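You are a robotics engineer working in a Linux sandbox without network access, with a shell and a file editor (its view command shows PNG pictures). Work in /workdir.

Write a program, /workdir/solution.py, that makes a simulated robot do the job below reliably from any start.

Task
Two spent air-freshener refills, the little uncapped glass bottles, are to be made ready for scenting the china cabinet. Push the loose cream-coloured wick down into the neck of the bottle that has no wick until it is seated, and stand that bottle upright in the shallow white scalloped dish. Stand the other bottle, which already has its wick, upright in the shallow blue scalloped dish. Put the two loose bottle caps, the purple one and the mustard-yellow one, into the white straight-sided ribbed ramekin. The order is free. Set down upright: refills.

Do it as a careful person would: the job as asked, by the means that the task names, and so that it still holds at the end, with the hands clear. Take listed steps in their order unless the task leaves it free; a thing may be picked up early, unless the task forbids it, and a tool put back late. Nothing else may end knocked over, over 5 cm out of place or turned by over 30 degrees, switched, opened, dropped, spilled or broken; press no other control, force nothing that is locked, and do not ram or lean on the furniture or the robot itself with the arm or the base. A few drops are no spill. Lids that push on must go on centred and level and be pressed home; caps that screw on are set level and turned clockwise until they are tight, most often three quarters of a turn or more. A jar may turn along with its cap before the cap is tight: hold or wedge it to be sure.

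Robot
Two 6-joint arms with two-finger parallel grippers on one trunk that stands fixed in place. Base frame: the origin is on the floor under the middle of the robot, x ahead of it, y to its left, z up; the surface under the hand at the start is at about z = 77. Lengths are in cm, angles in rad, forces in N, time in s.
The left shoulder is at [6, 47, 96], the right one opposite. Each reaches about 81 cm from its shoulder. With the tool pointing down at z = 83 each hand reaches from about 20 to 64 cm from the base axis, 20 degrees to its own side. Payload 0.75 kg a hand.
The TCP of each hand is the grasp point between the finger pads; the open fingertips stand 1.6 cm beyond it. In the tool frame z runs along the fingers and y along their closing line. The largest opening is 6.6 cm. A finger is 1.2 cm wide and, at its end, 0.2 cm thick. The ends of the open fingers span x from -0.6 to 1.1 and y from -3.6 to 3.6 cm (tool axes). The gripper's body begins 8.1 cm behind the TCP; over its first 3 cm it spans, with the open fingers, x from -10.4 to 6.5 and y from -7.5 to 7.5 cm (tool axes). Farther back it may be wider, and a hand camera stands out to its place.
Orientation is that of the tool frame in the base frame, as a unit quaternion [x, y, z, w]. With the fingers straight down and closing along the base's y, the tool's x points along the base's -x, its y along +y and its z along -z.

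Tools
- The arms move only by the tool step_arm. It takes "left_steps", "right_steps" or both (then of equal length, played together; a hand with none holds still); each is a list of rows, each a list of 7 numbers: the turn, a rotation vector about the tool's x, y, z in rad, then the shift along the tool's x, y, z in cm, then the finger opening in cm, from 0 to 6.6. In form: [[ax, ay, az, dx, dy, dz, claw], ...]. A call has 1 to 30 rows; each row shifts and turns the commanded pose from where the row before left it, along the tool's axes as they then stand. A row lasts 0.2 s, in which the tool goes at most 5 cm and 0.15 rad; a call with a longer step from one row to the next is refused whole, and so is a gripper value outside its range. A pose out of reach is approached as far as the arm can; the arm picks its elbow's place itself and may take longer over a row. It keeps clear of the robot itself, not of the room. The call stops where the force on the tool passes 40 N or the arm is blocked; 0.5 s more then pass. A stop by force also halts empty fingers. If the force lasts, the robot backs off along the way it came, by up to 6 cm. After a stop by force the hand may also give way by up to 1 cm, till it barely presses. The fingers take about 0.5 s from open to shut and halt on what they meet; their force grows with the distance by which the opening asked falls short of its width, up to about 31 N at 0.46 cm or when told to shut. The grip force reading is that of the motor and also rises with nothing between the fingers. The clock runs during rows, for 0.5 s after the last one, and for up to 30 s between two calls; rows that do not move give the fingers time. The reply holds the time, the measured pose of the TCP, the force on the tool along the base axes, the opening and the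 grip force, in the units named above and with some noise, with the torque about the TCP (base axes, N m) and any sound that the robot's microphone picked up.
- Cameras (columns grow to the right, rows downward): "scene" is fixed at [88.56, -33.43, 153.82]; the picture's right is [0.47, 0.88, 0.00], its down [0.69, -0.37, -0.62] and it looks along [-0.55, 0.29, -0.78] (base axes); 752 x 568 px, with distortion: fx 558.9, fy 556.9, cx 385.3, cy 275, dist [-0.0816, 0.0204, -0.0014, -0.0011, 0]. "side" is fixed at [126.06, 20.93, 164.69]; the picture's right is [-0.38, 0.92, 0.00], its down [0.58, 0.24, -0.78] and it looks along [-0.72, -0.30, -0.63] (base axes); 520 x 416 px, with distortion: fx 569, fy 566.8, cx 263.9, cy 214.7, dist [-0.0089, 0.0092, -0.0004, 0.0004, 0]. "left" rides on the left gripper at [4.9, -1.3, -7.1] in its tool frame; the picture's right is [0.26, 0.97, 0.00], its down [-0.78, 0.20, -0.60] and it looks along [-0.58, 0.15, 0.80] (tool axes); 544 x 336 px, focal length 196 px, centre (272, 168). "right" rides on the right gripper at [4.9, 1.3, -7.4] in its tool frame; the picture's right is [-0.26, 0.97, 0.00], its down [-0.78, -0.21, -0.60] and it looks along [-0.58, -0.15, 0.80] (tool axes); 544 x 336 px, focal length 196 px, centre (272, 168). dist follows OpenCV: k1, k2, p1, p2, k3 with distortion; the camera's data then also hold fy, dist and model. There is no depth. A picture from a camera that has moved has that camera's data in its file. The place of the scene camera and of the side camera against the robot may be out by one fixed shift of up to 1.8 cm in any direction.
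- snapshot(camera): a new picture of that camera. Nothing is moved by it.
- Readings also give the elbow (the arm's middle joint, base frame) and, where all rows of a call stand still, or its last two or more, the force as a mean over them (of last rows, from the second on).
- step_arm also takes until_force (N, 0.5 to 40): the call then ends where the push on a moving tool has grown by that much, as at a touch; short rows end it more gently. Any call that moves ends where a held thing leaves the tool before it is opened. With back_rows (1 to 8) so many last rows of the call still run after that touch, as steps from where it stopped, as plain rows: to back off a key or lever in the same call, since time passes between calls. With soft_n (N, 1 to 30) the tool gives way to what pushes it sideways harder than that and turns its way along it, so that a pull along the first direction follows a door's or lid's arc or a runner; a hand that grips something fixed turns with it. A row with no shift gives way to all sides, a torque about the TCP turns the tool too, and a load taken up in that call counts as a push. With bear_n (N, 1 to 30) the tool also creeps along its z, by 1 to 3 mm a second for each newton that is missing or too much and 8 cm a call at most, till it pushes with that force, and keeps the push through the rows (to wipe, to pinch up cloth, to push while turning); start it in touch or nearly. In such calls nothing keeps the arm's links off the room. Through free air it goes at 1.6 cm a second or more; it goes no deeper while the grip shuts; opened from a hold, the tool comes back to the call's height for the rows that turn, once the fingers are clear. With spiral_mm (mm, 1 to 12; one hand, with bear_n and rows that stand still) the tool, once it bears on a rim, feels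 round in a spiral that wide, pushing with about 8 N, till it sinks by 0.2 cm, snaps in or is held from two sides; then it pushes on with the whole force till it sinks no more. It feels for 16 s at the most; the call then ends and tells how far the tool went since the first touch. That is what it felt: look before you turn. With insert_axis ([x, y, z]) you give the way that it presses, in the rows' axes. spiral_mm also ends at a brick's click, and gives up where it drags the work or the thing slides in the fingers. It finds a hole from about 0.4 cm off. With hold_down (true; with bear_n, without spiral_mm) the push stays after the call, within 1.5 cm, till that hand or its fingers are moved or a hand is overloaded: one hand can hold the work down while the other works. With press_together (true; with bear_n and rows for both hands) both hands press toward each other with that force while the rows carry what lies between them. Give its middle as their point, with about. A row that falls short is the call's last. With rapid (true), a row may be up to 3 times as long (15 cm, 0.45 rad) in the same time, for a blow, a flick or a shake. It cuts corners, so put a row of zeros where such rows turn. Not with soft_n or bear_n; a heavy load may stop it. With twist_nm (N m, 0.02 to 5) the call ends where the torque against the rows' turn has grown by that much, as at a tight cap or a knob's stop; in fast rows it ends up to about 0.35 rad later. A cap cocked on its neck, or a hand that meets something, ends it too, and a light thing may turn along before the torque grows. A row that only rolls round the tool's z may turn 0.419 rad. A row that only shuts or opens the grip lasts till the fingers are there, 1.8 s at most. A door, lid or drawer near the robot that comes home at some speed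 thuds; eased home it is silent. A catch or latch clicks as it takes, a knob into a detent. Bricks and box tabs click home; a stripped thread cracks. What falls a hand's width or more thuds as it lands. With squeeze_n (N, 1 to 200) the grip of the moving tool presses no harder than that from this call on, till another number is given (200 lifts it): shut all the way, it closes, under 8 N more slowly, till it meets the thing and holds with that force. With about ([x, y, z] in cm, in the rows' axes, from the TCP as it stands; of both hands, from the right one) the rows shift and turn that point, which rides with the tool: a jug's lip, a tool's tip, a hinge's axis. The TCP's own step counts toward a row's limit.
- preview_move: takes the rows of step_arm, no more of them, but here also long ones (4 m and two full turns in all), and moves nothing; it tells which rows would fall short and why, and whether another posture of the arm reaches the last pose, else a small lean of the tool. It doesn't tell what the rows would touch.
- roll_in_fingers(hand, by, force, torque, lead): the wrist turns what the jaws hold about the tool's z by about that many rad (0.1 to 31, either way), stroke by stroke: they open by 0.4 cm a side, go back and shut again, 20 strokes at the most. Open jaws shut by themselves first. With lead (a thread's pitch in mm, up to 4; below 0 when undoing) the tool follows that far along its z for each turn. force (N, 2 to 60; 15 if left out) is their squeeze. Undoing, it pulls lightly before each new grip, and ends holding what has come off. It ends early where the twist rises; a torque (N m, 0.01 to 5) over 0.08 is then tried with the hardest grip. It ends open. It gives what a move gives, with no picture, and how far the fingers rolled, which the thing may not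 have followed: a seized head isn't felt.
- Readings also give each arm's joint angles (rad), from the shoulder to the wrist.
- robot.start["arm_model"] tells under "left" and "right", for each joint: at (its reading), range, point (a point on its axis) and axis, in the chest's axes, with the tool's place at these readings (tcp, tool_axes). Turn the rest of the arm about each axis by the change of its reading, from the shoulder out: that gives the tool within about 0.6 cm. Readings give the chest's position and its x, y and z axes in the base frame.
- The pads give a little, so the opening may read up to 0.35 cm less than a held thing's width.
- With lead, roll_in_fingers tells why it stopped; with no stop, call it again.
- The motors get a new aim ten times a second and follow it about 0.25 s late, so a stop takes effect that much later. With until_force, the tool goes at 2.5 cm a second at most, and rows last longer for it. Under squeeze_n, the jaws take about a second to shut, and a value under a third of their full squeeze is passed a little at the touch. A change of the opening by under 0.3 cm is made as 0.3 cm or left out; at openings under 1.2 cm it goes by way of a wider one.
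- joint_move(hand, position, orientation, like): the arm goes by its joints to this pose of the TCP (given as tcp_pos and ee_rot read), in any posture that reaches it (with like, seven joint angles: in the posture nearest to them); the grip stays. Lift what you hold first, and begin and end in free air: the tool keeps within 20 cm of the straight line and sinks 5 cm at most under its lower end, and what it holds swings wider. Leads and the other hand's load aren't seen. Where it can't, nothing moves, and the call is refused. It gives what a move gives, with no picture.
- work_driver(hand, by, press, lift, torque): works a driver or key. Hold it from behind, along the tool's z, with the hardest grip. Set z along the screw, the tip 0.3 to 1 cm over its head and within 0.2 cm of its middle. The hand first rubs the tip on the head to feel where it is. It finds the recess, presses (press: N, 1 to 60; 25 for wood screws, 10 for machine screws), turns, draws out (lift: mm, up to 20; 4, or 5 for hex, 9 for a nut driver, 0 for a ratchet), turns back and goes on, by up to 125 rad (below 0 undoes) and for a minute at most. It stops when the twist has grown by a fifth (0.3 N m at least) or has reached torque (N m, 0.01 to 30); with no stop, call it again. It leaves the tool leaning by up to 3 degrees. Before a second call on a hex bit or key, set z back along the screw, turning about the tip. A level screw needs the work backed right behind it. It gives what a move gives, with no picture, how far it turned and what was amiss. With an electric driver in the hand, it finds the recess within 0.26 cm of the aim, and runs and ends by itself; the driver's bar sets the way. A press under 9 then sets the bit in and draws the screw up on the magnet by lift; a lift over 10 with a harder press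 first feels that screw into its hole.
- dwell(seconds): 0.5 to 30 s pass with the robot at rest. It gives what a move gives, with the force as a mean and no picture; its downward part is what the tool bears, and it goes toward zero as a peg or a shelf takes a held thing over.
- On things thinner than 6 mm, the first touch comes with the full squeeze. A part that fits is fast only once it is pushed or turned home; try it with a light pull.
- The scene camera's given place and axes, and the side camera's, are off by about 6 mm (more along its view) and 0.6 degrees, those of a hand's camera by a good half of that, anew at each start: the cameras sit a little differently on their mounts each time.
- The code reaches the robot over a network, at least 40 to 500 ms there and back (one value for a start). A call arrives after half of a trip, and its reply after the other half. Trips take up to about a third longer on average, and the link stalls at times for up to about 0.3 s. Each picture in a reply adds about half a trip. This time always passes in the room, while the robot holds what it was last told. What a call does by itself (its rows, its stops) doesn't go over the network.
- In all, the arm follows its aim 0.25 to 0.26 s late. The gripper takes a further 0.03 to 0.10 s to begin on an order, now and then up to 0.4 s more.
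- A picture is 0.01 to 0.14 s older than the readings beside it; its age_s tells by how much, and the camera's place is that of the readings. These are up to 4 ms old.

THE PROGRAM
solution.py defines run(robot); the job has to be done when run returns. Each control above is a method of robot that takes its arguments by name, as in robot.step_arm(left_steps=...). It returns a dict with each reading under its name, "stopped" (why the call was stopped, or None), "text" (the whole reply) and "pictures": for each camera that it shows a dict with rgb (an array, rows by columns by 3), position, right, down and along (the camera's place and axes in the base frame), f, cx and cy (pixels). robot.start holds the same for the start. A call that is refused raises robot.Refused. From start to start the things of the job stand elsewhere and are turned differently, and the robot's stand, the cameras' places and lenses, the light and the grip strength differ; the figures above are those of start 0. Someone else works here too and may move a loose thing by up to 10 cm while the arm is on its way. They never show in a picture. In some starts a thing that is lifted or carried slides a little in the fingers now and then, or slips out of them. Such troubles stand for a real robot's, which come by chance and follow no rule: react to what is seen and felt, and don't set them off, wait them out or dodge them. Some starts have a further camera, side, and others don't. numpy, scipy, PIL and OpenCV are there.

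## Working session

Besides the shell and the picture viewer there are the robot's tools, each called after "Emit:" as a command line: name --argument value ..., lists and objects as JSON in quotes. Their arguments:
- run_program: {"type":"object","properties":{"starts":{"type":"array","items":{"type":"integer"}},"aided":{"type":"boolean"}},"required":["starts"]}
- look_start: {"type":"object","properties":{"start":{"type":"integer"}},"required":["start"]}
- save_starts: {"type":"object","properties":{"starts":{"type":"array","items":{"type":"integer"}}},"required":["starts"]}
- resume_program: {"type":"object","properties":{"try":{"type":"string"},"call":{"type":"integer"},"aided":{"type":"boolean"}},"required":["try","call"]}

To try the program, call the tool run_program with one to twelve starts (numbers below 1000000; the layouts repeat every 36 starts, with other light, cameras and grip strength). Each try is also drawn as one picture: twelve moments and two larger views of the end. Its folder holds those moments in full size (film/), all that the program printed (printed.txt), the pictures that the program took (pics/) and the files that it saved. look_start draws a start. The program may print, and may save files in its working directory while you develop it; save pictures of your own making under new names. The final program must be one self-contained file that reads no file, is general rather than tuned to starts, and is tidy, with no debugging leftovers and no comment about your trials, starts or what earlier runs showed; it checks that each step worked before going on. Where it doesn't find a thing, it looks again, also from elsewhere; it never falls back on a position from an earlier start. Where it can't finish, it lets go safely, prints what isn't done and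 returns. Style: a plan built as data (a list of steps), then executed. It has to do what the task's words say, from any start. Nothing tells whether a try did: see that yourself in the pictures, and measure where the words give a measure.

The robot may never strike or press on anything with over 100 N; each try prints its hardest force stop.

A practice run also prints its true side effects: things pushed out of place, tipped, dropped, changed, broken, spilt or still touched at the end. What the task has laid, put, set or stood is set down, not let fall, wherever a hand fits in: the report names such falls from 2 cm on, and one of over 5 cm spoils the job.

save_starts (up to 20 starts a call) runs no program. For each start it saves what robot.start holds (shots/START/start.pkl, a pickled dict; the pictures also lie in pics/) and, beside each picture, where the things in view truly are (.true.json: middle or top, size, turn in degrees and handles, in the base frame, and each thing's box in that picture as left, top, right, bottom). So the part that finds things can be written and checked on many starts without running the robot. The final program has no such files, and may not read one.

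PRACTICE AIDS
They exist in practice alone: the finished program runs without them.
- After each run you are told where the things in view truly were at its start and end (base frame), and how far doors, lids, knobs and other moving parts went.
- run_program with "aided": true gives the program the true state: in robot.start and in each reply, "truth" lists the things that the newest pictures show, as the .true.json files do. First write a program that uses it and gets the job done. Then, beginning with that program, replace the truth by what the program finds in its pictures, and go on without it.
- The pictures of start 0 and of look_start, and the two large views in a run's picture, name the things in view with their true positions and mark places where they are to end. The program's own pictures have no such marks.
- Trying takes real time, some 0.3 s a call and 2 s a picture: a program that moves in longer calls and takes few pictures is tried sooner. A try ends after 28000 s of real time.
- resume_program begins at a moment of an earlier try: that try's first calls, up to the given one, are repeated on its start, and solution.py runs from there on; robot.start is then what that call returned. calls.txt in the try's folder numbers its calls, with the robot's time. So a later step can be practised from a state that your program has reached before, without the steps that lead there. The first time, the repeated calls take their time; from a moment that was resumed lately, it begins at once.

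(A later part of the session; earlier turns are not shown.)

```bash
cd /workdir/dev; cat p2_arm.py p3_plan.py
```

```text
# ---------------------------------------------------------------- the arms

def finger(sign, opening):
    """The corners of one finger in tool axes."""
    sections = ((1.6, 0.6, 0.2), (-4.5, 2.7, 2.6), (-7.5, 1.5, 2.6))
    return np.array([[side * half, sign * (opening / 2 + out), z]
                     for z, half, thick in sections for side in (1, -1) for out in (0, thick)])


class Arm:
    """One arm, steered by its true joint angles: turret, shoulder, elbow, forearm, wrist pitch, wrist roll.

    The readings are off by fixed offsets, which calibration finds. The soft joints trail their
    command by an amount that depends on the way they last turned, and the command allows for that.
    """

    LOWEST = np.array([-2.9, -1.7, 0.5, -2.9, -1.7, -2.9])
    HIGHEST = np.array([2.9, 1.15, 2.95, 2.9, 2.05, 2.9])
    STRAIGHT_WRIST = 0.22

    def __init__(self, robot, side):
        self.robot, self.side, self.reading = robot, side, robot.start
        model = robot.start["arm_model"][side]
        shoulder, elbow, wrist = np.array(model["point"])[[1, 3, 5]]
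        self.shoulder = shoulder + Z * robot.start["chest position"][2]
        self.upper, self.fore, self.hand = (np.linalg.norm(link) for link in
                                            (elbow - shoulder, wrist - elbow, model["tcp"] - wrist))
        link = elbow - shoulder
        self.crook = np.arctan2(np.cross(model["axis"][1], Z) @ link, link[2]) - model["at"][1]
        self.sign = 1 if side == "right" else -1
        self.signs = np.array([self.sign, 1, 1, self.sign, 1, self.sign])
        self.offsets, self.mount, self.calibrated = np.zeros(6), np.zeros(6), False
        self.displaced, self.gains, self.claw, self.held = np.zeros(3), np.ones(3), OPEN, None
        self.sounds = ""
        self.resync()

    def resync(self):
        """Take the place where the arm stands as the one it was told."""
        self.command, self.goal = self.read_joints, self.joints
        self.told, self.rising = self.pose(self.command), np.ones(6, bool)

    @property
    def read_joints(self):
        return np.delete(self.reading[f"{self.side}_joint angles"], 2) * self.signs

    @property
    def joints(self):
        return self.read_joints + self.offsets

    @property
    def tcp(self):
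        read = self.displaced + self.reading[f"{self.side}_tcp_pos"]
        return read + self.pose(self.joints)[0] - self.pose(self.read_joints)[0]

    @property
    def axes(self):
        return self.pose(self.joints)[1]

    @property
    def opening(self):
        return self.reading[f"{self.side}_opening"]

    @property
    def force(self):
        return np.array(self.reading[f"{self.side}_ft_force"])

    def pose(self, q):
        turret = turn(Z, q[0])
        forearm = turret @ turn(Y, q[1] + q[2])
        axes = forearm @ turn(Z, q[3]) @ turn(Y, q[4]) @ turn(Z, q[5])
        upper_arm = turret @ turn(Y, q[1] + self.crook)
        return self.shoulder + self.upper * upper_arm[:, 2] + self.fore * forearm[:, 2] + self.hand * axes[:, 2], axes

    def reach_wrist(self, wrist):
        """The first three joints for this place of the wrist, or for the nearest that it can take."""
        wrist = wrist - self.shoulder
        cosine = (wrist @ wrist - self.upper ** 2 - self.fore ** 2) / (2 * self.upper * self.fore)
        bend = np.clip(np.arccos(np.clip(cosine, -1, 1)), self.LOWEST[2] - self.crook, self.HIGHEST[2] - self.crook)
        lean = np.arctan2(span(wrist), wrist[2]) - np.arctan2(self.fore * np.sin(bend),
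                                                              self.upper + self.fore * np.cos(bend))
        return np.array([bearing(wrist), lean - self.crook, bend + self.crook])

    def solve(self, tcp, axes, near=None):
        """The joint angles for a pose, or None if out of reach; the wrist is bent as in near, or else mostly down."""
        q = self.reach_wrist(tcp - self.hand * axes[:, 2])
        rest = (turn(Z, q[0]) @ turn(Y, q[1] + q[2])).T @ axes
        forearm = bearing(rest[:, 2])
        wanted = forearm * (abs(forearm) < 2.3) if near is None else near[3]
        forearm = wanted + (forearm - wanted + np.pi / 2) % np.pi - np.pi / 2
        rest = turn(Z, -forearm) @ rest
        pitch = np.arctan2(rest[0, 2], rest[2, 2])
        q = np.r_[q, forearm, pitch, bearing((turn(Y, -pitch) @ rest)[:, 0])]
        return q if np.all(q > self.LOWEST + 1e-6) and np.all(q < self.HIGHEST - 1e-6) else None

    def shifted(self, q, shift):
        """The posture that has the hand so far from where it is in q, or as near to that as it can."""
        tcp, axes = self.pose(q)
        exact = self.solve(tcp + shift, axes, q)
        return self.keep_wrist(q, tcp + shift) if exact is None or abs(exact[3] - q[3]) > 0.8 else exact

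    def at_height(self, q, height):
        return self.shifted(q, Z * (height - self.pose(q)[0][2]))

    def keep_wrist(self, q, tcp):
        """The posture that takes the TCP to this place, or near it, with the hand pitched and rolled as in q."""
        q, pitch = q.copy(), q[[1, 2, 4]].sum()
        for _ in range(8):
            q[:3] = self.reach_wrist(tcp - self.hand * self.pose(q)[1][:, 2])
            q[4] = np.clip(pitch - q[1] - q[2], self.LOWEST[4], self.HIGHEST[4])
        return q

    def gap(self, first, second):
        return np.linalg.norm(self.pose(first)[0] - self.pose(second)[0])

    def line(self, start, end, step=2.5, bow=0.0):
        """The postures along a line, straight or bowed sideways. The hand turns evenly unless the wrist forbids it."""
        (here, old), (there, new) = self.pose(start), self.pose(end)
        length = np.linalg.norm(there - here) + abs(bow)
        count = int(np.ceil(max(length / step, np.linalg.norm(end - start) / 0.1) - 1e-3))
        rough, exact = [], []
        for share in np.arange(1, count) / count:
            tcp = here + (there - here) * share + bow * np.sin(np.pi * share) * unit(np.cross(Z, there - here))
            rough.append(self.keep_wrist(start + (end - start) * share, tcp))
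            exact.append(self.solve(tcp, turn(turn_vector(new @ old.T), share) @ old, rough[-1]))
        smooth = all(q is not None and q[4] * np.sign(start[4]) > 0.27 for q in exact) \
            and abs(np.diff([start, *exact, end], axis=0)).max() < 0.3
        return (exact if smooth else rough) + [end] * (count > 0)

    def lag(self, q):
        """By how much each joint trails its command, given the way it last turned."""
        tcp, axes = self.pose(q)
        radius = (span(tcp - self.shoulder) + span(tcp - self.hand * axes[:, 2] - self.shoulder)) / 2
        beyond_elbow = radius - self.upper * np.sin(q[1] + self.crook)
        return np.where(self.rising, [-2.6, max(0.27 * radius - 7.4, 2), -2.5, -3, -3, -3],
                        [2.6, 0.88 * radius, 0.46 * beyond_elbow, 3, 6.5, 3]) / 1000

    def command_for(self, q):
        change = q - self.goal
        self.rising = np.where(abs(change) > 5e-4, change > 0, self.rising)
        self.goal = q
        return q - self.offsets - self.lag(q)

    def rows_to(self, command):
        """The rows that lead on to a command. Each makes up for the rounding of the one before."""
        (here, old), (there, new) = self.told, self.pose(command)
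        rotation, shift = turn_vector(old.T @ new).round(3), (old.T @ (there - here)).round(2)
        if np.linalg.norm(rotation) > 0.145 or np.linalg.norm(shift) > 4.8:
            return self.rows_to((self.command + command) / 2) + self.rows_to(command)
        self.command, self.told = command, (here + old @ shift, old @ turn(rotation, 1.0))
        return [[*rotation.tolist(), *shift.tolist(), float(self.claw)]]

    def hear(self, reply):
        self.reading, self.sounds = reply, self.sounds + str(reply.get("heard") or "")

    def order(self, control, **arguments):
        try:
            self.hear(control(**arguments))
            fault = self.reading["stopped"] or "out of reach" in self.reading["text"] and "out of reach"
        except self.robot.Refused as refusal:
            fault = refusal
        if fault:
            self.resync()
            raise Trouble(f"the {self.side} arm was stopped: {fault}")

    def send(self, rows, **options):
        for first in range(0, len(rows), 30):
            self.order(self.robot.step_arm, **{f"{self.side}_steps": rows[first:first + 30]}, **options)

    def hop(self, command):
        tcp, axes = self.pose(command)
        self.order(self.robot.joint_move, hand=self.side, position=(tcp - self.displaced).tolist(),
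                   orientation=Rotation.from_matrix(axes).as_quat().tolist(),
                   like=np.insert(command * self.signs, 2, 0).tolist())
        self.command, self.told = command, (tcp, axes)

    def follow(self, path):
        """Go along a path. Rows cannot lead through a straight wrist, so the arm goes by its joints there."""
        commands = [self.command_for(q) for q in path]
        rows, previous = [], self.command
        for index, command in enumerate(commands):
            if min(abs(command[4]), abs(previous[4])) > self.STRAIGHT_WRIST and command[4] * previous[4] > 0 \
                    and abs(previous[4] - self.command[4]) < 1e-9:
                rows += self.rows_to(command)
            elif index == len(commands) - 1 or abs(command[4]) > self.STRAIGHT_WRIST \
                    or self.gap(command, self.command) > 5:
                self.send(rows)
                rows = []
                self.hop(command)
            previous = command
        self.send(rows)

    def go(self, q, step=2.5):
        self.follow(self.line(self.goal, q, step))

    def rise(self, height, step=0.5):
        self.go(self.shifted(self.goal, Z * height), step)

    def creep(self, q, pace=0.15):
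        """Go to a posture close by, slowly enough not to overshoot."""
        command = self.command_for(q)
        stages = np.linspace(self.command, command, int(self.gap(command, self.command) / pace) + 2)[1:]
        self.send([row for stage in stages for row in self.rows_to(stage)])

    def lower(self, end, step, give=0.0):
        """Go down to a posture step by step. Tells whether something held the hand up on the way."""
        self.rising = np.where(abs(end - self.goal) > 2e-3, end > self.goal, self.rising)
        shortfalls = []
        for q in np.linspace(self.goal, end, int(self.gap(self.goal, end) / step) + 2)[1:]:
            self.creep(q, 0.12 + 0.1 * step)
            usual = np.clip(np.median(shortfalls[-8:]), -0.15, 0.4) if shortfalls else 0.3
            shortfalls.append(self.tcp[2] - self.pose(q)[0][2])
            if shortfalls[-1] > usual + max(give, 0.22 + 0.3 * step):
                return True
        return False

    def rest(self, seconds=0.5):
        self.hear(self.robot.dwell(seconds=seconds))
        if self.reading["stopped"]:
            self.resync()

    def grip(self, opening, **options):
        self.claw = opening
        self.send(self.rows_to(self.command) * 2, **options)

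    def snap(self):
        """A picture of the hand's camera, taken at rest, with the fingers marked as hiding the view."""
        self.rest()
        picture = self.robot.snapshot(camera=self.side)["pictures"][self.side]
        view = View(picture)
        tcp, axes = self.pose(self.read_joints)
        view.joints = self.read_joints
        view.on_hand = axes.T @ (view.position + self.displaced - tcp), axes.T @ view.axes
        self.place(view)
        tcp, axes = self.pose(self.joints)
        for sign in (1, -1):
            view.hide(tcp + finger(sign, self.opening) @ axes.T, margin=6)
        return view

    def camera_pose(self, view, offsets, mount):
        tcp, axes = self.pose(view.joints + offsets)
        return tcp + axes @ (view.on_hand[0] + mount[:3]), axes @ turn(mount[3:], 1.0) @ view.on_hand[1]

    def place(self, view):
        view.position, view.axes = self.camera_pose(view, self.offsets, self.mount)
        view.hand = self.pose(view.joints + self.offsets)
        view.balance(self.gains)

    def calibrate(self, views):
        """Find the joint offsets and the camera's seat under which the pictures agree with each other."""
        marks = [landmarks(view) for view in views]
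        pairs = [(i, j, *same_landmarks(marks[i], marks[j])) for i in range(len(views)) for j in range(i)]
        pairs = [pair for pair in pairs if len(pair[2]) >= 6]
        if sum(len(pair[2]) for pair in pairs) < 100:
            raise Trouble(f"the {self.side} camera shows too little to calibrate the arm")
        doubt = np.r_[np.radians([0.5, 0.5, 0.5, 4, 4, 4]), [0.3] * 3, np.radians([0.35] * 3)]

        def misfit(x, pixels):
            poses = [self.camera_pose(view, x[:6], x[6:]) for view in views]
            errors = []
            for i, j, rays_i, rays_j in pairs:
                a, b, base = rays_i @ poses[i][1].T, rays_j @ poses[j][1].T, poses[i][0] - poses[j][0]
                normal_a, normal_b = np.cross(base, a), np.cross(base, b)
                errors.append(dot(normal_a, b) / np.sqrt(dot(normal_a, normal_a) + dot(normal_b, normal_b)))
            errors = np.concatenate(errors).ravel() * views[0].focal / pixels
            return np.r_[np.sign(errors) * np.sqrt(np.log1p(errors ** 2)), x / doubt]

        x = np.zeros(12)
        for pixels in (8, 3, 1, 0.5):
            x = least_squares(misfit, x, x_scale=doubt, args=(pixels,)).x
        self.goal = self.goal + x[:6] - self.offsets
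        self.offsets, self.mount, self.gains, self.calibrated = x[:6], x[6:], white_gains(views), True
        for view in views:
            self.place(view)

    def displace(self, shift, views):
        """Take the whole arm to stand so far from where it was thought to."""
        self.shoulder, self.displaced = self.shoulder + shift, self.displaced + shift
        self.told = self.told[0] + shift, self.told[1]
        for view in views:
            self.place(view)


def white_gains(views):
    """The colour gains that make the brightest things in these pictures white."""
    pixels = np.vstack([view.rgb[view.hidden == 0][::7] for view in views])
    pixels = pixels[pixels.max(1) < 250]
    bright = pixels[pixels.mean(1) >= np.percentile(pixels.mean(1), 85)]
    return np.median(bright[:, 1:2] / np.maximum(bright, 1), axis=0)


def landmarks(view):
    """Distinctive spots of a picture: their rays in the camera's axes, and their descriptors."""
    grey = (255 * np.sqrt(view.rgb.mean(-1) / 255)).astype(np.uint8)
    spots, looks = cv2.SIFT_create(contrastThreshold=0.02, enable_precise_upscale=True).detectAndCompute(grey, 1 - view.hidden)
    if len(spots) < 2:
        return np.zeros((2, 3)), np.zeros((2, 128))
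    pixels = np.array([spot.pt for spot in spots])
    rays = unit(np.c_[(pixels - view.centre) / view.focal, np.ones(len(pixels))])
    return rays, np.sqrt(looks / looks.sum(1, keepdims=True))


def same_landmarks(first, second):
    """The rays to the spots that two pictures share, leaving out those that ride with the camera."""
    alike = first[1] @ second[1].T
    partner = alike.argmax(1)
    gaps = np.sqrt(np.maximum(2 - 2 * np.sort(alike, 1)[:, -2:], 0))
    keep = (gaps[:, 1] < 0.78 * gaps[:, 0]) & (alike.argmax(0)[partner] == np.arange(len(alike)))
    keep &= np.linalg.norm(first[0] - second[0][partner], axis=1) > 0.02
    return first[0][keep], second[0][partner[keep]]


def hand_axes(down, facing, tilt):
    """Tool axes that lean from one direction toward another, with the camera on the trailing side."""
    z = down * np.cos(tilt) + facing * np.sin(tilt)
    x = down * np.sin(tilt) - facing * np.cos(tilt)
    return np.stack([x, np.cross(z, x), z], 1)


# ---------------------------------------------------------------- room for the hand

def lattice(low, high, step=2.0):
    edges = [np.linspace(a, b, int(np.ceil((b - a) / step)) + 1) for a, b in zip(low, high)]
    return np.stack(np.meshgrid(*edges), -1).reshape(-1, 3)


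NO_LOAD = np.zeros((0, 3))
GRIPPER_BODY = np.vstack([lattice((-2, -7.5, -12), (2, 7.5, -7)), lattice((-11, -2.4, -14), (-6.5, 2.4, -8)),
                          lattice((4, -2.4, -11), (6.5, 2.4, -6.6)), lattice((-4, -4, -20), (4, 4, -12), 4.0)])


def finger_points(opening):
    shares = np.linspace(0, 1, 7)[:, None, None]
    points = []
    for sign in (1, -1):
        tip, knuckle, root = finger(sign, opening).reshape(3, 4, 3)
        for corners in (tip + shares * (knuckle - tip), knuckle + shares[2::2] * (root - knuckle)):
            points += [corners.reshape(-1, 3), ((corners[:, :2] + corners[:, 2:]) / 2).reshape(-1, 3)]
    return np.vstack(points)


def room_from_robot(points):
    """How far these points keep from the robot's own plate and from the feet of its arms."""
    plate = np.maximum(points[..., 0] - 17.5, points[..., 2] - 83)
    feet = np.maximum(span(abs(points) - [6, 47, 0]) - 14, points[..., 2] - 90)
    return min(plate.min(), feet.min())


def clearance(poses, opening, things, load=NO_LOAD):
    """The least room that the gripper and its load have in any of these poses."""
    hand = np.vstack([GRIPPER_BODY, finger_points(opening), load])
    points = np.array([tcp + hand @ axes.T for tcp, axes in poses])
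    room = min(points[:, :len(GRIPPER_BODY), 2].min() - TABLE - 0.5, room_from_robot(points))
    points = points[points[..., 2] < TABLE + 13]
    return min([room] + [thing.distance(points) for thing in things if len(points)])


def strain(q):
    """How awkward a posture is for fine work: a straight, twisted or upturned wrist, or a straight or folded elbow."""
    wrist = 20 * ramp(abs(q[4]), 0.33, 0.25) + ramp(abs(q[4]), 0.9, 0.3) ** 2 + 2 * max(q[4] < 0, ramp(abs(q[3]), 1.8, 2.3))
    return wrist + 4 * ramp(q[2], 1.05, 0.5) ** 2 + ramp(q[2], 2.7, 2.95)


@dataclass(order=True)
class Stance:
    """A posture for taking or leaving a thing, rated by how awkward and how cramped it is."""
    cost: float = np.inf
    q: np.ndarray = field(default=None, compare=False)


def rate(arm, tcp, axes, opening, things, load, rise):
    q = arm.solve(tcp, axes)
    above = None if q is None else arm.solve(tcp + Z * rise, axes, q)
    if above is None or q[4] * above[4] < 0:
        return Stance()
    room = clearance([(tcp + Z * height, axes) for height in (0, rise / 3)], opening, things, load)
    return Stance(max(strain(q), strain(above)) + 2 * max(0.0, 1.4 - room) ** 2 + 10 * (room < 0.2), q)


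def best_stance(arm, point, in_hand, tilt, opening, things, load=NO_LOAD, rise=6.0):
    """The best way to face a point with the tool so tilted, and a given point of the hand on it."""
    best = Stance()
    things = [thing for thing in things if span(thing.foot - point) < 22]
    for swing in sorted(np.arange(-1.5, 1.51, 0.15), key=abs):
        if 0.5 * swing ** 2 < best.cost:
            axes = hand_axes(-Z, heading(bearing(point - arm.shoulder) + swing), tilt)
            stance = rate(arm, point - axes @ in_hand, axes, opening, things, load, rise)
            best = min(best, replace(stance, cost=stance.cost + 0.5 * swing ** 2))
    return best


def route(arm, end, things, load, level):
    """A path to a posture that keeps to this height or more: straight if it can, else round or over things."""
    def lifted(q, height):
        return arm.at_height(q, height) if height > arm.pose(q)[0][2] else q

    best, most_room = None, -np.inf
    for extra, aside in ((0, 0), (0, 6), (0, -6), (0, 12), (0, -12), (3, 0), (6, 0), (9, 0), (13, 0)):
        first, last = lifted(arm.goal, level + extra), lifted(end, level + extra)
        across = arm.line(first, last, 2.0, aside)
        poses = [arm.pose(q) for q in [first] + across]
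        room = min(clearance(poses, max(arm.opening, 1.0), things, load), *(tcp[2] - level + 2 for tcp, _ in poses))
        if room > most_room:
            best, most_room = arm.line(arm.goal, first, 1.5) + across + arm.line(last, end, 1.5), room
        if room > 1.2:
            break
    return best
```

```bash
cd /workdir/dev; sed -n 1,345p p4_job.py
```

```text
# ---------------------------------------------------------------- the job

@dataclass(frozen=True)
class Grip:
    """How a thing is taken: how far from its foot, with what opening beforehand and what squeeze."""
    height: float
    opening: float
    squeeze: float


@dataclass
class Hold:
    """A thing in the hand, in tool axes, and the posture in which it was taken."""
    name: str
    thing: Thing
    tilt: float
    taken_at: np.ndarray = None

    def placed(self, tcp, axes):
        return replace(self.thing, foot=tcp + axes @ self.thing.foot, axis=axes @ self.thing.axis)

    def slide(self, length):
        self.thing = replace(self.thing, foot=self.thing.at(length))

    @property
    def hang(self):
        """How far the foot is below the TCP when the thing is upright."""
        return float(-self.thing.foot @ self.thing.axis)

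    @property
    def load(self):
        kind, axis = KINDS[self.thing.kind], self.thing.axis
        ring = kind.radius * circle(12) @ np.array([Y, np.cross(axis, Y), axis])
        return np.vstack([self.thing.at(height) + ring for height in np.linspace(0, 0.7 * kind.height, 3)])


@dataclass(order=True)
class Way:
    """A way to carry a thing to a vessel or to a spot on the table with one hand."""
    cost: float = np.inf
    arm: Arm = field(default=None, compare=False)
    tilt: float = field(default=None, compare=False)
    place: object = field(default=None, compare=False)


GRIPS = {"bottle": Grip(2.6, OPEN, 25), "purple cap": Grip(3.4, 5.0, 14), "yellow cap": Grip(3.4, 5.0, 14),
         "wick": Grip(WICK_GRASP, 3.0, 200)}
VESSELS = ("white dish", "blue dish", "ramekin")
CAPS = ("purple cap", "yellow cap")
BOTTLES = ("wicked bottle", "bare bottle")
LEAST_SCORE = {"wick": 0.75, "yellow cap": 0.65, "purple cap": 0.55}
FOUND = 0.5
TILTS, RIGHTING_TILT = (0.15, 0.35, 0.55, 0.7, 0.85, 1.0), 0.95
IMPOSSIBLE = 15
CAP_SPARE = 1.4
CLEAR_LEVEL = TABLE + 12.5
BETWEEN_ARMS = np.array([36.0, -2.0, TABLE])
PRESS_POINT, HARDEST_PRESS = np.array([1.0, 0.0, 0.4]), 1.8

# Places for the right hand to look from, mirrored for the left: the TCP, and the hand's swing, tilt and roll.
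VANTAGES = [(40, -32, 103, -0.6, -0.55, 0), (34, -18, 98, -0.6, -0.55, 0), (27, -6, 98, -0.6, -0.3, 0),
            (32, -7, 98, 1.2, -0.55, 0), (38, -7, 100, 1.2, 0.1, 0), (44, -6, 98, 0.6, 0.3, 0),
            (56, -19, 98, 0, 0.3, 0), (44, -20, 98, -0.6, -0.3, 0), (56, -21, 98, -0.6, 0.3, 0),
            (36, -24, 96, -0.2, 1.2, 0.5), (36, -36, 95, 0.1, 1.25, 0), (44, -38, 97, 0.6, 0.3, 0),
            (52, -32, 98, 1.2, -0.3, 0), (46, -32, 98, 1.2, -0.55, 0)]
PARKED = (30, -47, 105, 0, 0.1, 0)


def kind_of(name):
    return "bottle" if name in BOTTLES else name


def posture(arm, x, y, z, swing, tilt, roll):
    tcp = np.array([x, y * arm.sign, z], float)
    facing = heading(bearing(tcp - arm.shoulder) + swing * arm.sign)
    return arm.solve(tcp, hand_axes(-Z, facing, tilt) @ turn(Z, roll * arm.sign))


def grasp_point(thing, tilt):
    """Where the thing's axis crosses the tool's z: nearer the fingertips for a thin thing that lies."""
    if thing.upright:
        return 0 * Z
    fingertip = 1.6 * np.sin(tilt) + 0.6 * np.cos(tilt) + (0 if thing.kind == "wick" else 0.5)
    return Z * max(0.0, (fingertip - KINDS[thing.kind].radius) / np.sin(tilt))


def foreseen_hold(name, thing, tilt):
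    axis = -np.array([np.sin(tilt), 0, np.cos(tilt)])
    return Hold(name, replace(thing, foot=grasp_point(thing, tilt) - axis * GRIPS[thing.kind].height, axis=axis), tilt)


def handy_place(arm, point):
    """The place on the way from the shoulder to a point at which the arm works best."""
    return flat(arm.shoulder) + 47 * unit(flat(point - arm.shoulder)) + Z * TABLE


class Job:
    """What is known of the table, and the skills that the steps are made of."""

    def __init__(self, robot):
        self.arms = [Arm(robot, "right"), Arm(robot, "left")]
        self.views = []
        self.things, self.unseen, self.seated = {}, set(), False

    def others(self, *names):
        return [thing for name, thing in self.things.items() if name not in names]

    def known(self, name):
        if name not in self.things:
            raise Trouble(f"the {name} is not to be seen")
        return self.things[name]

    def note(self, name, thing):
        self.things[name] = thing
        self.unseen.discard(name)

    def inside(self, name, vessel):
        return name in self.things and vessel in self.things and name != vessel \
            and span(self.things[name].middle - self.things[vessel].foot) < 3.4

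    # ---- getting about

    def travel(self, arm, q, level=CLEAR_LEVEL):
        held = arm.held
        arm.follow(route(arm, q, self.others(held and held.name), held.load if held else NO_LOAD, level))
        self.check_hold(arm)

    def park(self, arm):
        if arm.gap(arm.goal, posture(arm, *PARKED)) > 5:
            self.travel(arm, posture(arm, *PARKED), CLEAR_LEVEL + 7)

    def use(self, arm):
        """Give the table to one arm, and calibrate that arm if it has not worked yet."""
        self.park(self.arms[arm is self.arms[0]])
        if not arm.calibrated:
            self.tour(arm)

    @staticmethod
    def check_hold(arm):
        if arm.held and arm.opening < 0.25:
            hold, arm.held = arm.held, None
            raise Trouble(f"the {hold.name} is not in the hand")

    # ---- looking

    def take_stock(self):
        """Look the whole table over, with the left hand as well if the right one misses something."""
        self.unseen = {*VESSELS, *CAPS, *BOTTLES, "wick"}
        for arm in self.arms:
            if self.unseen:
                self.survey(arm)

    def tour(self, arm):
        """Pictures of the table from all round. The first ones of an arm also serve to calibrate it."""
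        self.park(self.arms[arm is self.arms[0]])
        arm.grip(OPEN)
        views = []
        for vantage in VANTAGES:
            self.travel(arm, posture(arm, *vantage), CLEAR_LEVEL + 5)
            views.append(arm.snap())
        if not arm.calibrated:
            arm.calibrate(views)
            shifts = [thing.foot - seen.foot for thing in self.things.values() if thing.upright
                      for seen in self.candidates(views, thing.kind, thing.foot[:2] - 4, thing.foot[:2] + 4, TABLE)[:1]]
            if shifts:
                arm.displace(np.median(shifts, axis=0), views)
        return views

    def survey(self, arm):
        """Look for all that has not been seen yet."""
        views = self.tour(arm)
        if arm.side == "right":
            self.views = views
        for name in VESSELS + CAPS:
            if name in self.unseen:
                self.find(views, name, WORK_LOW, WORK_HIGH, TABLE)
        if self.unseen.intersection(BOTTLES):
            self.find_bottles(views)
        if "bare bottle" in self.things and self.things["bare bottle"].proud:
            self.things.pop("wick", None)
            self.unseen.discard("wick")
        elif "wick" in self.unseen:
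            self.seated = False
            self.find(views, "wick", WORK_LOW, WORK_HIGH, TABLE)

    def candidates(self, views, kind, low, high, level):
        """What may be a thing of this kind between two corners, best first."""
        found = search(views, kind, low, high, level, lying=kind == "wick")
        if kind == "bottle" and len(views) > 1:
            for dish in (self.things[name] for name in VESSELS[:2] if name in self.things):
                found += search(views, kind, dish.foot[:2] - 4, dish.foot[:2] + 4, dish.level + KINDS[dish.kind].floor, most=1)
        if kind in CAPS and not any(cap.score > 0.8 for cap in found):
            found += search(views, kind, low, high, level, lying=True)
        return best_first(thing for thing in found if thing.score > LEAST_SCORE.get(kind, FOUND))

    def find_bottles(self, views):
        """Tell the bottles apart by their wicks and by where they last were."""
        def doubt(name, bottle):
            last = self.things.get(name)
            moved = min(span(bottle.foot - last.foot), 15) if last else 0
            return moved - 40 * bottle.score + 20 * (bool(bottle.proud) != bool(last.proud if last else name == BOTTLES[0]))

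        found = [replace(bottle, proud=WICK_PROUD * (wick_shadow(views, bottle) > 0.3))
                 for bottle in self.candidates(views, "bottle", WORK_LOW, WORK_HIGH, TABLE)]
        pairs = [(name, bottle) for name in BOTTLES for bottle in found if bottle.proud or name == "bare bottle"]
        for name, bottle in sorted(pairs, key=lambda pair: doubt(*pair)):
            if name in self.unseen and all(span(bottle.middle - self.things[other].middle) > 3.5
                                           for other in BOTTLES if other not in self.unseen):
                self.note(name, bottle)

    def find(self, views, name, low, high, level, least=0.0):
        """Look for a thing between two corners and note where it is. Tells whether it was there."""
        rivals = [self.things[other] for other in (BOTTLES if name in BOTTLES else VESSELS[:VESSELS.index(name)]
                                                   if name in VESSELS else ("ramekin",))
                  if other != name and other in self.things]
        found = [thing for thing in self.candidates(views, kind_of(name), low, high, level)
                 if thing.score > least and all(span(thing.middle - rival.middle) > 3.5 for rival in rivals)]
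        if name in CAPS and "ramekin" in self.things and not (found and found[0].score > 0.8):
            cap = cap_in_ramekin(views, name, self.things["ramekin"])
            found = [cap] if cap else found
        if found:
            self.note(name, replace(found[0], proud=self.things[name].proud if name in self.things else 0.0))
        return bool(found)

    def notice(self, view, name):
        """Find a thing again in one picture, where it was or farther off. What stands in it has gone along."""
        last = self.known(name)
        contents = [other for other in CAPS + BOTTLES if name in VESSELS and self.inside(other, name)]
        if not any(self.find([view], name, last.middle[:2] - reach, last.middle[:2] + reach, last.level, least)
                   for reach, least in ((3, 0.0), (14, 0.65))):
            return False
        for other in contents:
            self.things[other] = replace(self.things[other], foot=self.things[other].foot + self.things[name].foot - last.foot)
        return True

    @staticmethod
    def lookout(arm, point, q, level, aside=0.0):
        """A posture at this height, facing as in q, from which the camera sees a point beside the fingertips."""
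        axes = arm.pose(q)[1]
        facing, full_tilt = unit(flat(np.cross(axes[:, 1], Z))), np.arccos(-axes[2, 2])
        above, height = flat(point) + Z * level + np.cross(Z, facing) * aside, level - point[2]
        best = Stance(IMPOSSIBLE, arm.keep_wrist(q, above))
        tilts = (min(full_tilt, 0.45), 0.3, 0.6, 0.0, 0.75, 0.9)
        for rank, tilt in enumerate((full_tilt,) if arm.held and arm.held.name != "wick" else tilts):
            tcp, axes = above - facing * (height * np.tan(tilt) - 2.0 / np.cos(tilt)), hand_axes(-Z, facing, tilt)
            found = arm.solve(tcp, axes, q)
            if found is not None and room_from_robot(tcp + GRIPPER_BODY @ axes.T) > 1:
                best = min(best, Stance(0.4 * rank + strain(found), found))
        return best.q

    @staticmethod
    def glance(arm):
        view = arm.snap()
        if arm.held:
            view.hide(arm.tcp + arm.held.load @ arm.axes.T, margin=3)
        return view

    def look_for(self, arm, name, q, level=CLEAR_LEVEL, aside=0.0):
        """Go and see where a thing is now; if it has gone, look from higher up and from either side."""
        for rise, shift in ((0, aside), (9, 7), (9, -7)):
            self.travel(arm, self.lookout(arm, self.known(name).middle, q, level + rise, shift), level)
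            view = self.glance(arm)
            if self.notice(view, name):
                return view
        raise Trouble(f"the {name} is no longer where it was")

    def free_spot(self, wish, name):
        """A spot of bare table with room around it, as near as may be to the wished one."""
        spots = grid(np.maximum(wish[:2] - 15, (26, -45)), wish[:2] + 15, 1.0)
        spots = spots[colour_share(self.views, "wood", spots[:, None] + np.vstack([0 * Z, 3 * circle(6)])) > 0.6]
        if not len(spots):
            raise Trouble("there is no free spot on the table")
        room = np.array([min(thing.distance(spot[None] + Z) for thing in self.others(name)) for spot in spots])
        level = np.median([thing.level for thing in self.things.values()])
        return flat(spots[np.argmax(np.minimum(room, 6.5) - 0.25 * span(spots - wish))]) + Z * level

    # ---- taking and leaving

    def grasp_stance(self, arm, name, tilt, thing=None):
        thing = thing or self.things[name]
        grip, things = GRIPS[thing.kind], self.others(name)
        if thing.upright:
            return best_stance(arm, thing.at(grip.height), 0 * Z, tilt, grip.opening, things)
        axes = hand_axes(-thing.axis, -Z, tilt)
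        return rate(arm, thing.at(grip.height) - axes @ grasp_point(thing, tilt), axes, grip.opening, things, NO_LOAD, 6.0)

    def release_stance(self, arm, hold, place):
        """The best posture for standing the held thing in a vessel, or at a spot on the table."""
        def stance_at(spot, extra=0.0):
            opening = 2 * KINDS[hold.thing.kind].radius + 0.8
            stance = best_stance(arm, spot, hold.thing.foot, hold.tilt, opening, self.others(hold.name), hold.load[12:])
            return replace(stance, cost=stance.cost + extra)

        spot = self.known(place).at(KINDS[place].floor) if isinstance(place, str) else place
        if not (hold.name in CAPS and isinstance(place, str)):
            return stance_at(spot)
        spot, beyond = spot + CAP_SPARE * Z, turn(Z, bearing(spot - arm.shoulder)).T
        if any(self.inside(cap, place) for cap in CAPS if cap != hold.name):
            return min(stance_at(spot + radius * way @ beyond) for radius in (1.3, 1.8) for way in circle(12))
        return min(stance_at(spot + 1.6 * way @ beyond, 1 - way[0]) for way in circle(8))

    def best_way(self, name, place, start=None):
        """The best way to a place, from where the thing is or else from standing at a given spot."""
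        thing, best = self.known(name) if start is None else Thing(kind_of(name), start, Z), Way()
        for arm, tilt in product(self.arms, TILTS if thing.upright else (RIGHTING_TILT,)):
            extra, taking = 0.5 * tilt ** 2 + 0.7 * (not arm.calibrated), self.grasp_stance(arm, name, tilt, thing).cost
            if extra + taking < best.cost:
                leaving = self.release_stance(arm, foreseen_hold(name, thing, tilt), place).cost
                if max(taking, leaving) < IMPOSSIBLE:
                    best = min(best, Way(extra + taking + leaving, arm, tilt, place))
        return best

    def pick(self, arm, name, tilt):
        """Take a thing up, following it if it has been moved."""
        self.use(arm)
        arm.grip(GRIPS[kind_of(name)].opening)
        for _ in range(4):
            expected, stance = self.known(name), self.grasp_stance(arm, name, tilt)
            if stance.cost > IMPOSSIBLE:
                raise Trouble(f"the {arm.side} hand cannot get at the {name}")
            first = self.look_for(arm, name, stance.q, aside=4.0 * (name == "wick"))
            thing, stance = self.things[name], self.grasp_stance(arm, name, tilt)
            if thing.upright != expected.upright:
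                raise Trouble(f"the {name} has toppled")
            if span(thing.middle - expected.middle) > 3.5 or stance.cost > IMPOSSIBLE:
                continue
            hover = max(thing.top[2] + thing.upright * thing.proud + 2.4, arm.pose(stance.q)[0][2] + 3.0)
            self.travel(arm, self.lookout(arm, thing.middle, stance.q, hover) if thing.upright
                        else arm.at_height(stance.q, hover), hover)
            second = arm.snap()
            self.things[name] = refine([first, second], thing)
            stance = self.grasp_stance(arm, name, tilt)
            if refine([second], self.things[name]).score > FOUND and stance.cost < IMPOSSIBLE:
                self.travel(arm, arm.at_height(stance.q, hover), hover)
                return self.take(arm, name, tilt, stance.q)
        raise Trouble(f"the {name} does not stay in view")

    def take(self, arm, name, tilt, q):
        """Go down on a thing and grip it; a wick is gripped with the fingertips on the table."""
        thing, grip = self.things[name], GRIPS[kind_of(name)]
        if name != "wick" and arm.lower(q, 0.9):
            raise Trouble(f"the hand met something above the {name}")
        if name == "wick" and not (arm.lower(arm.shifted(q, -1.5 * Z), 0.3) and arm.tcp[2] < arm.pose(q)[0][2] + 0.9):
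```

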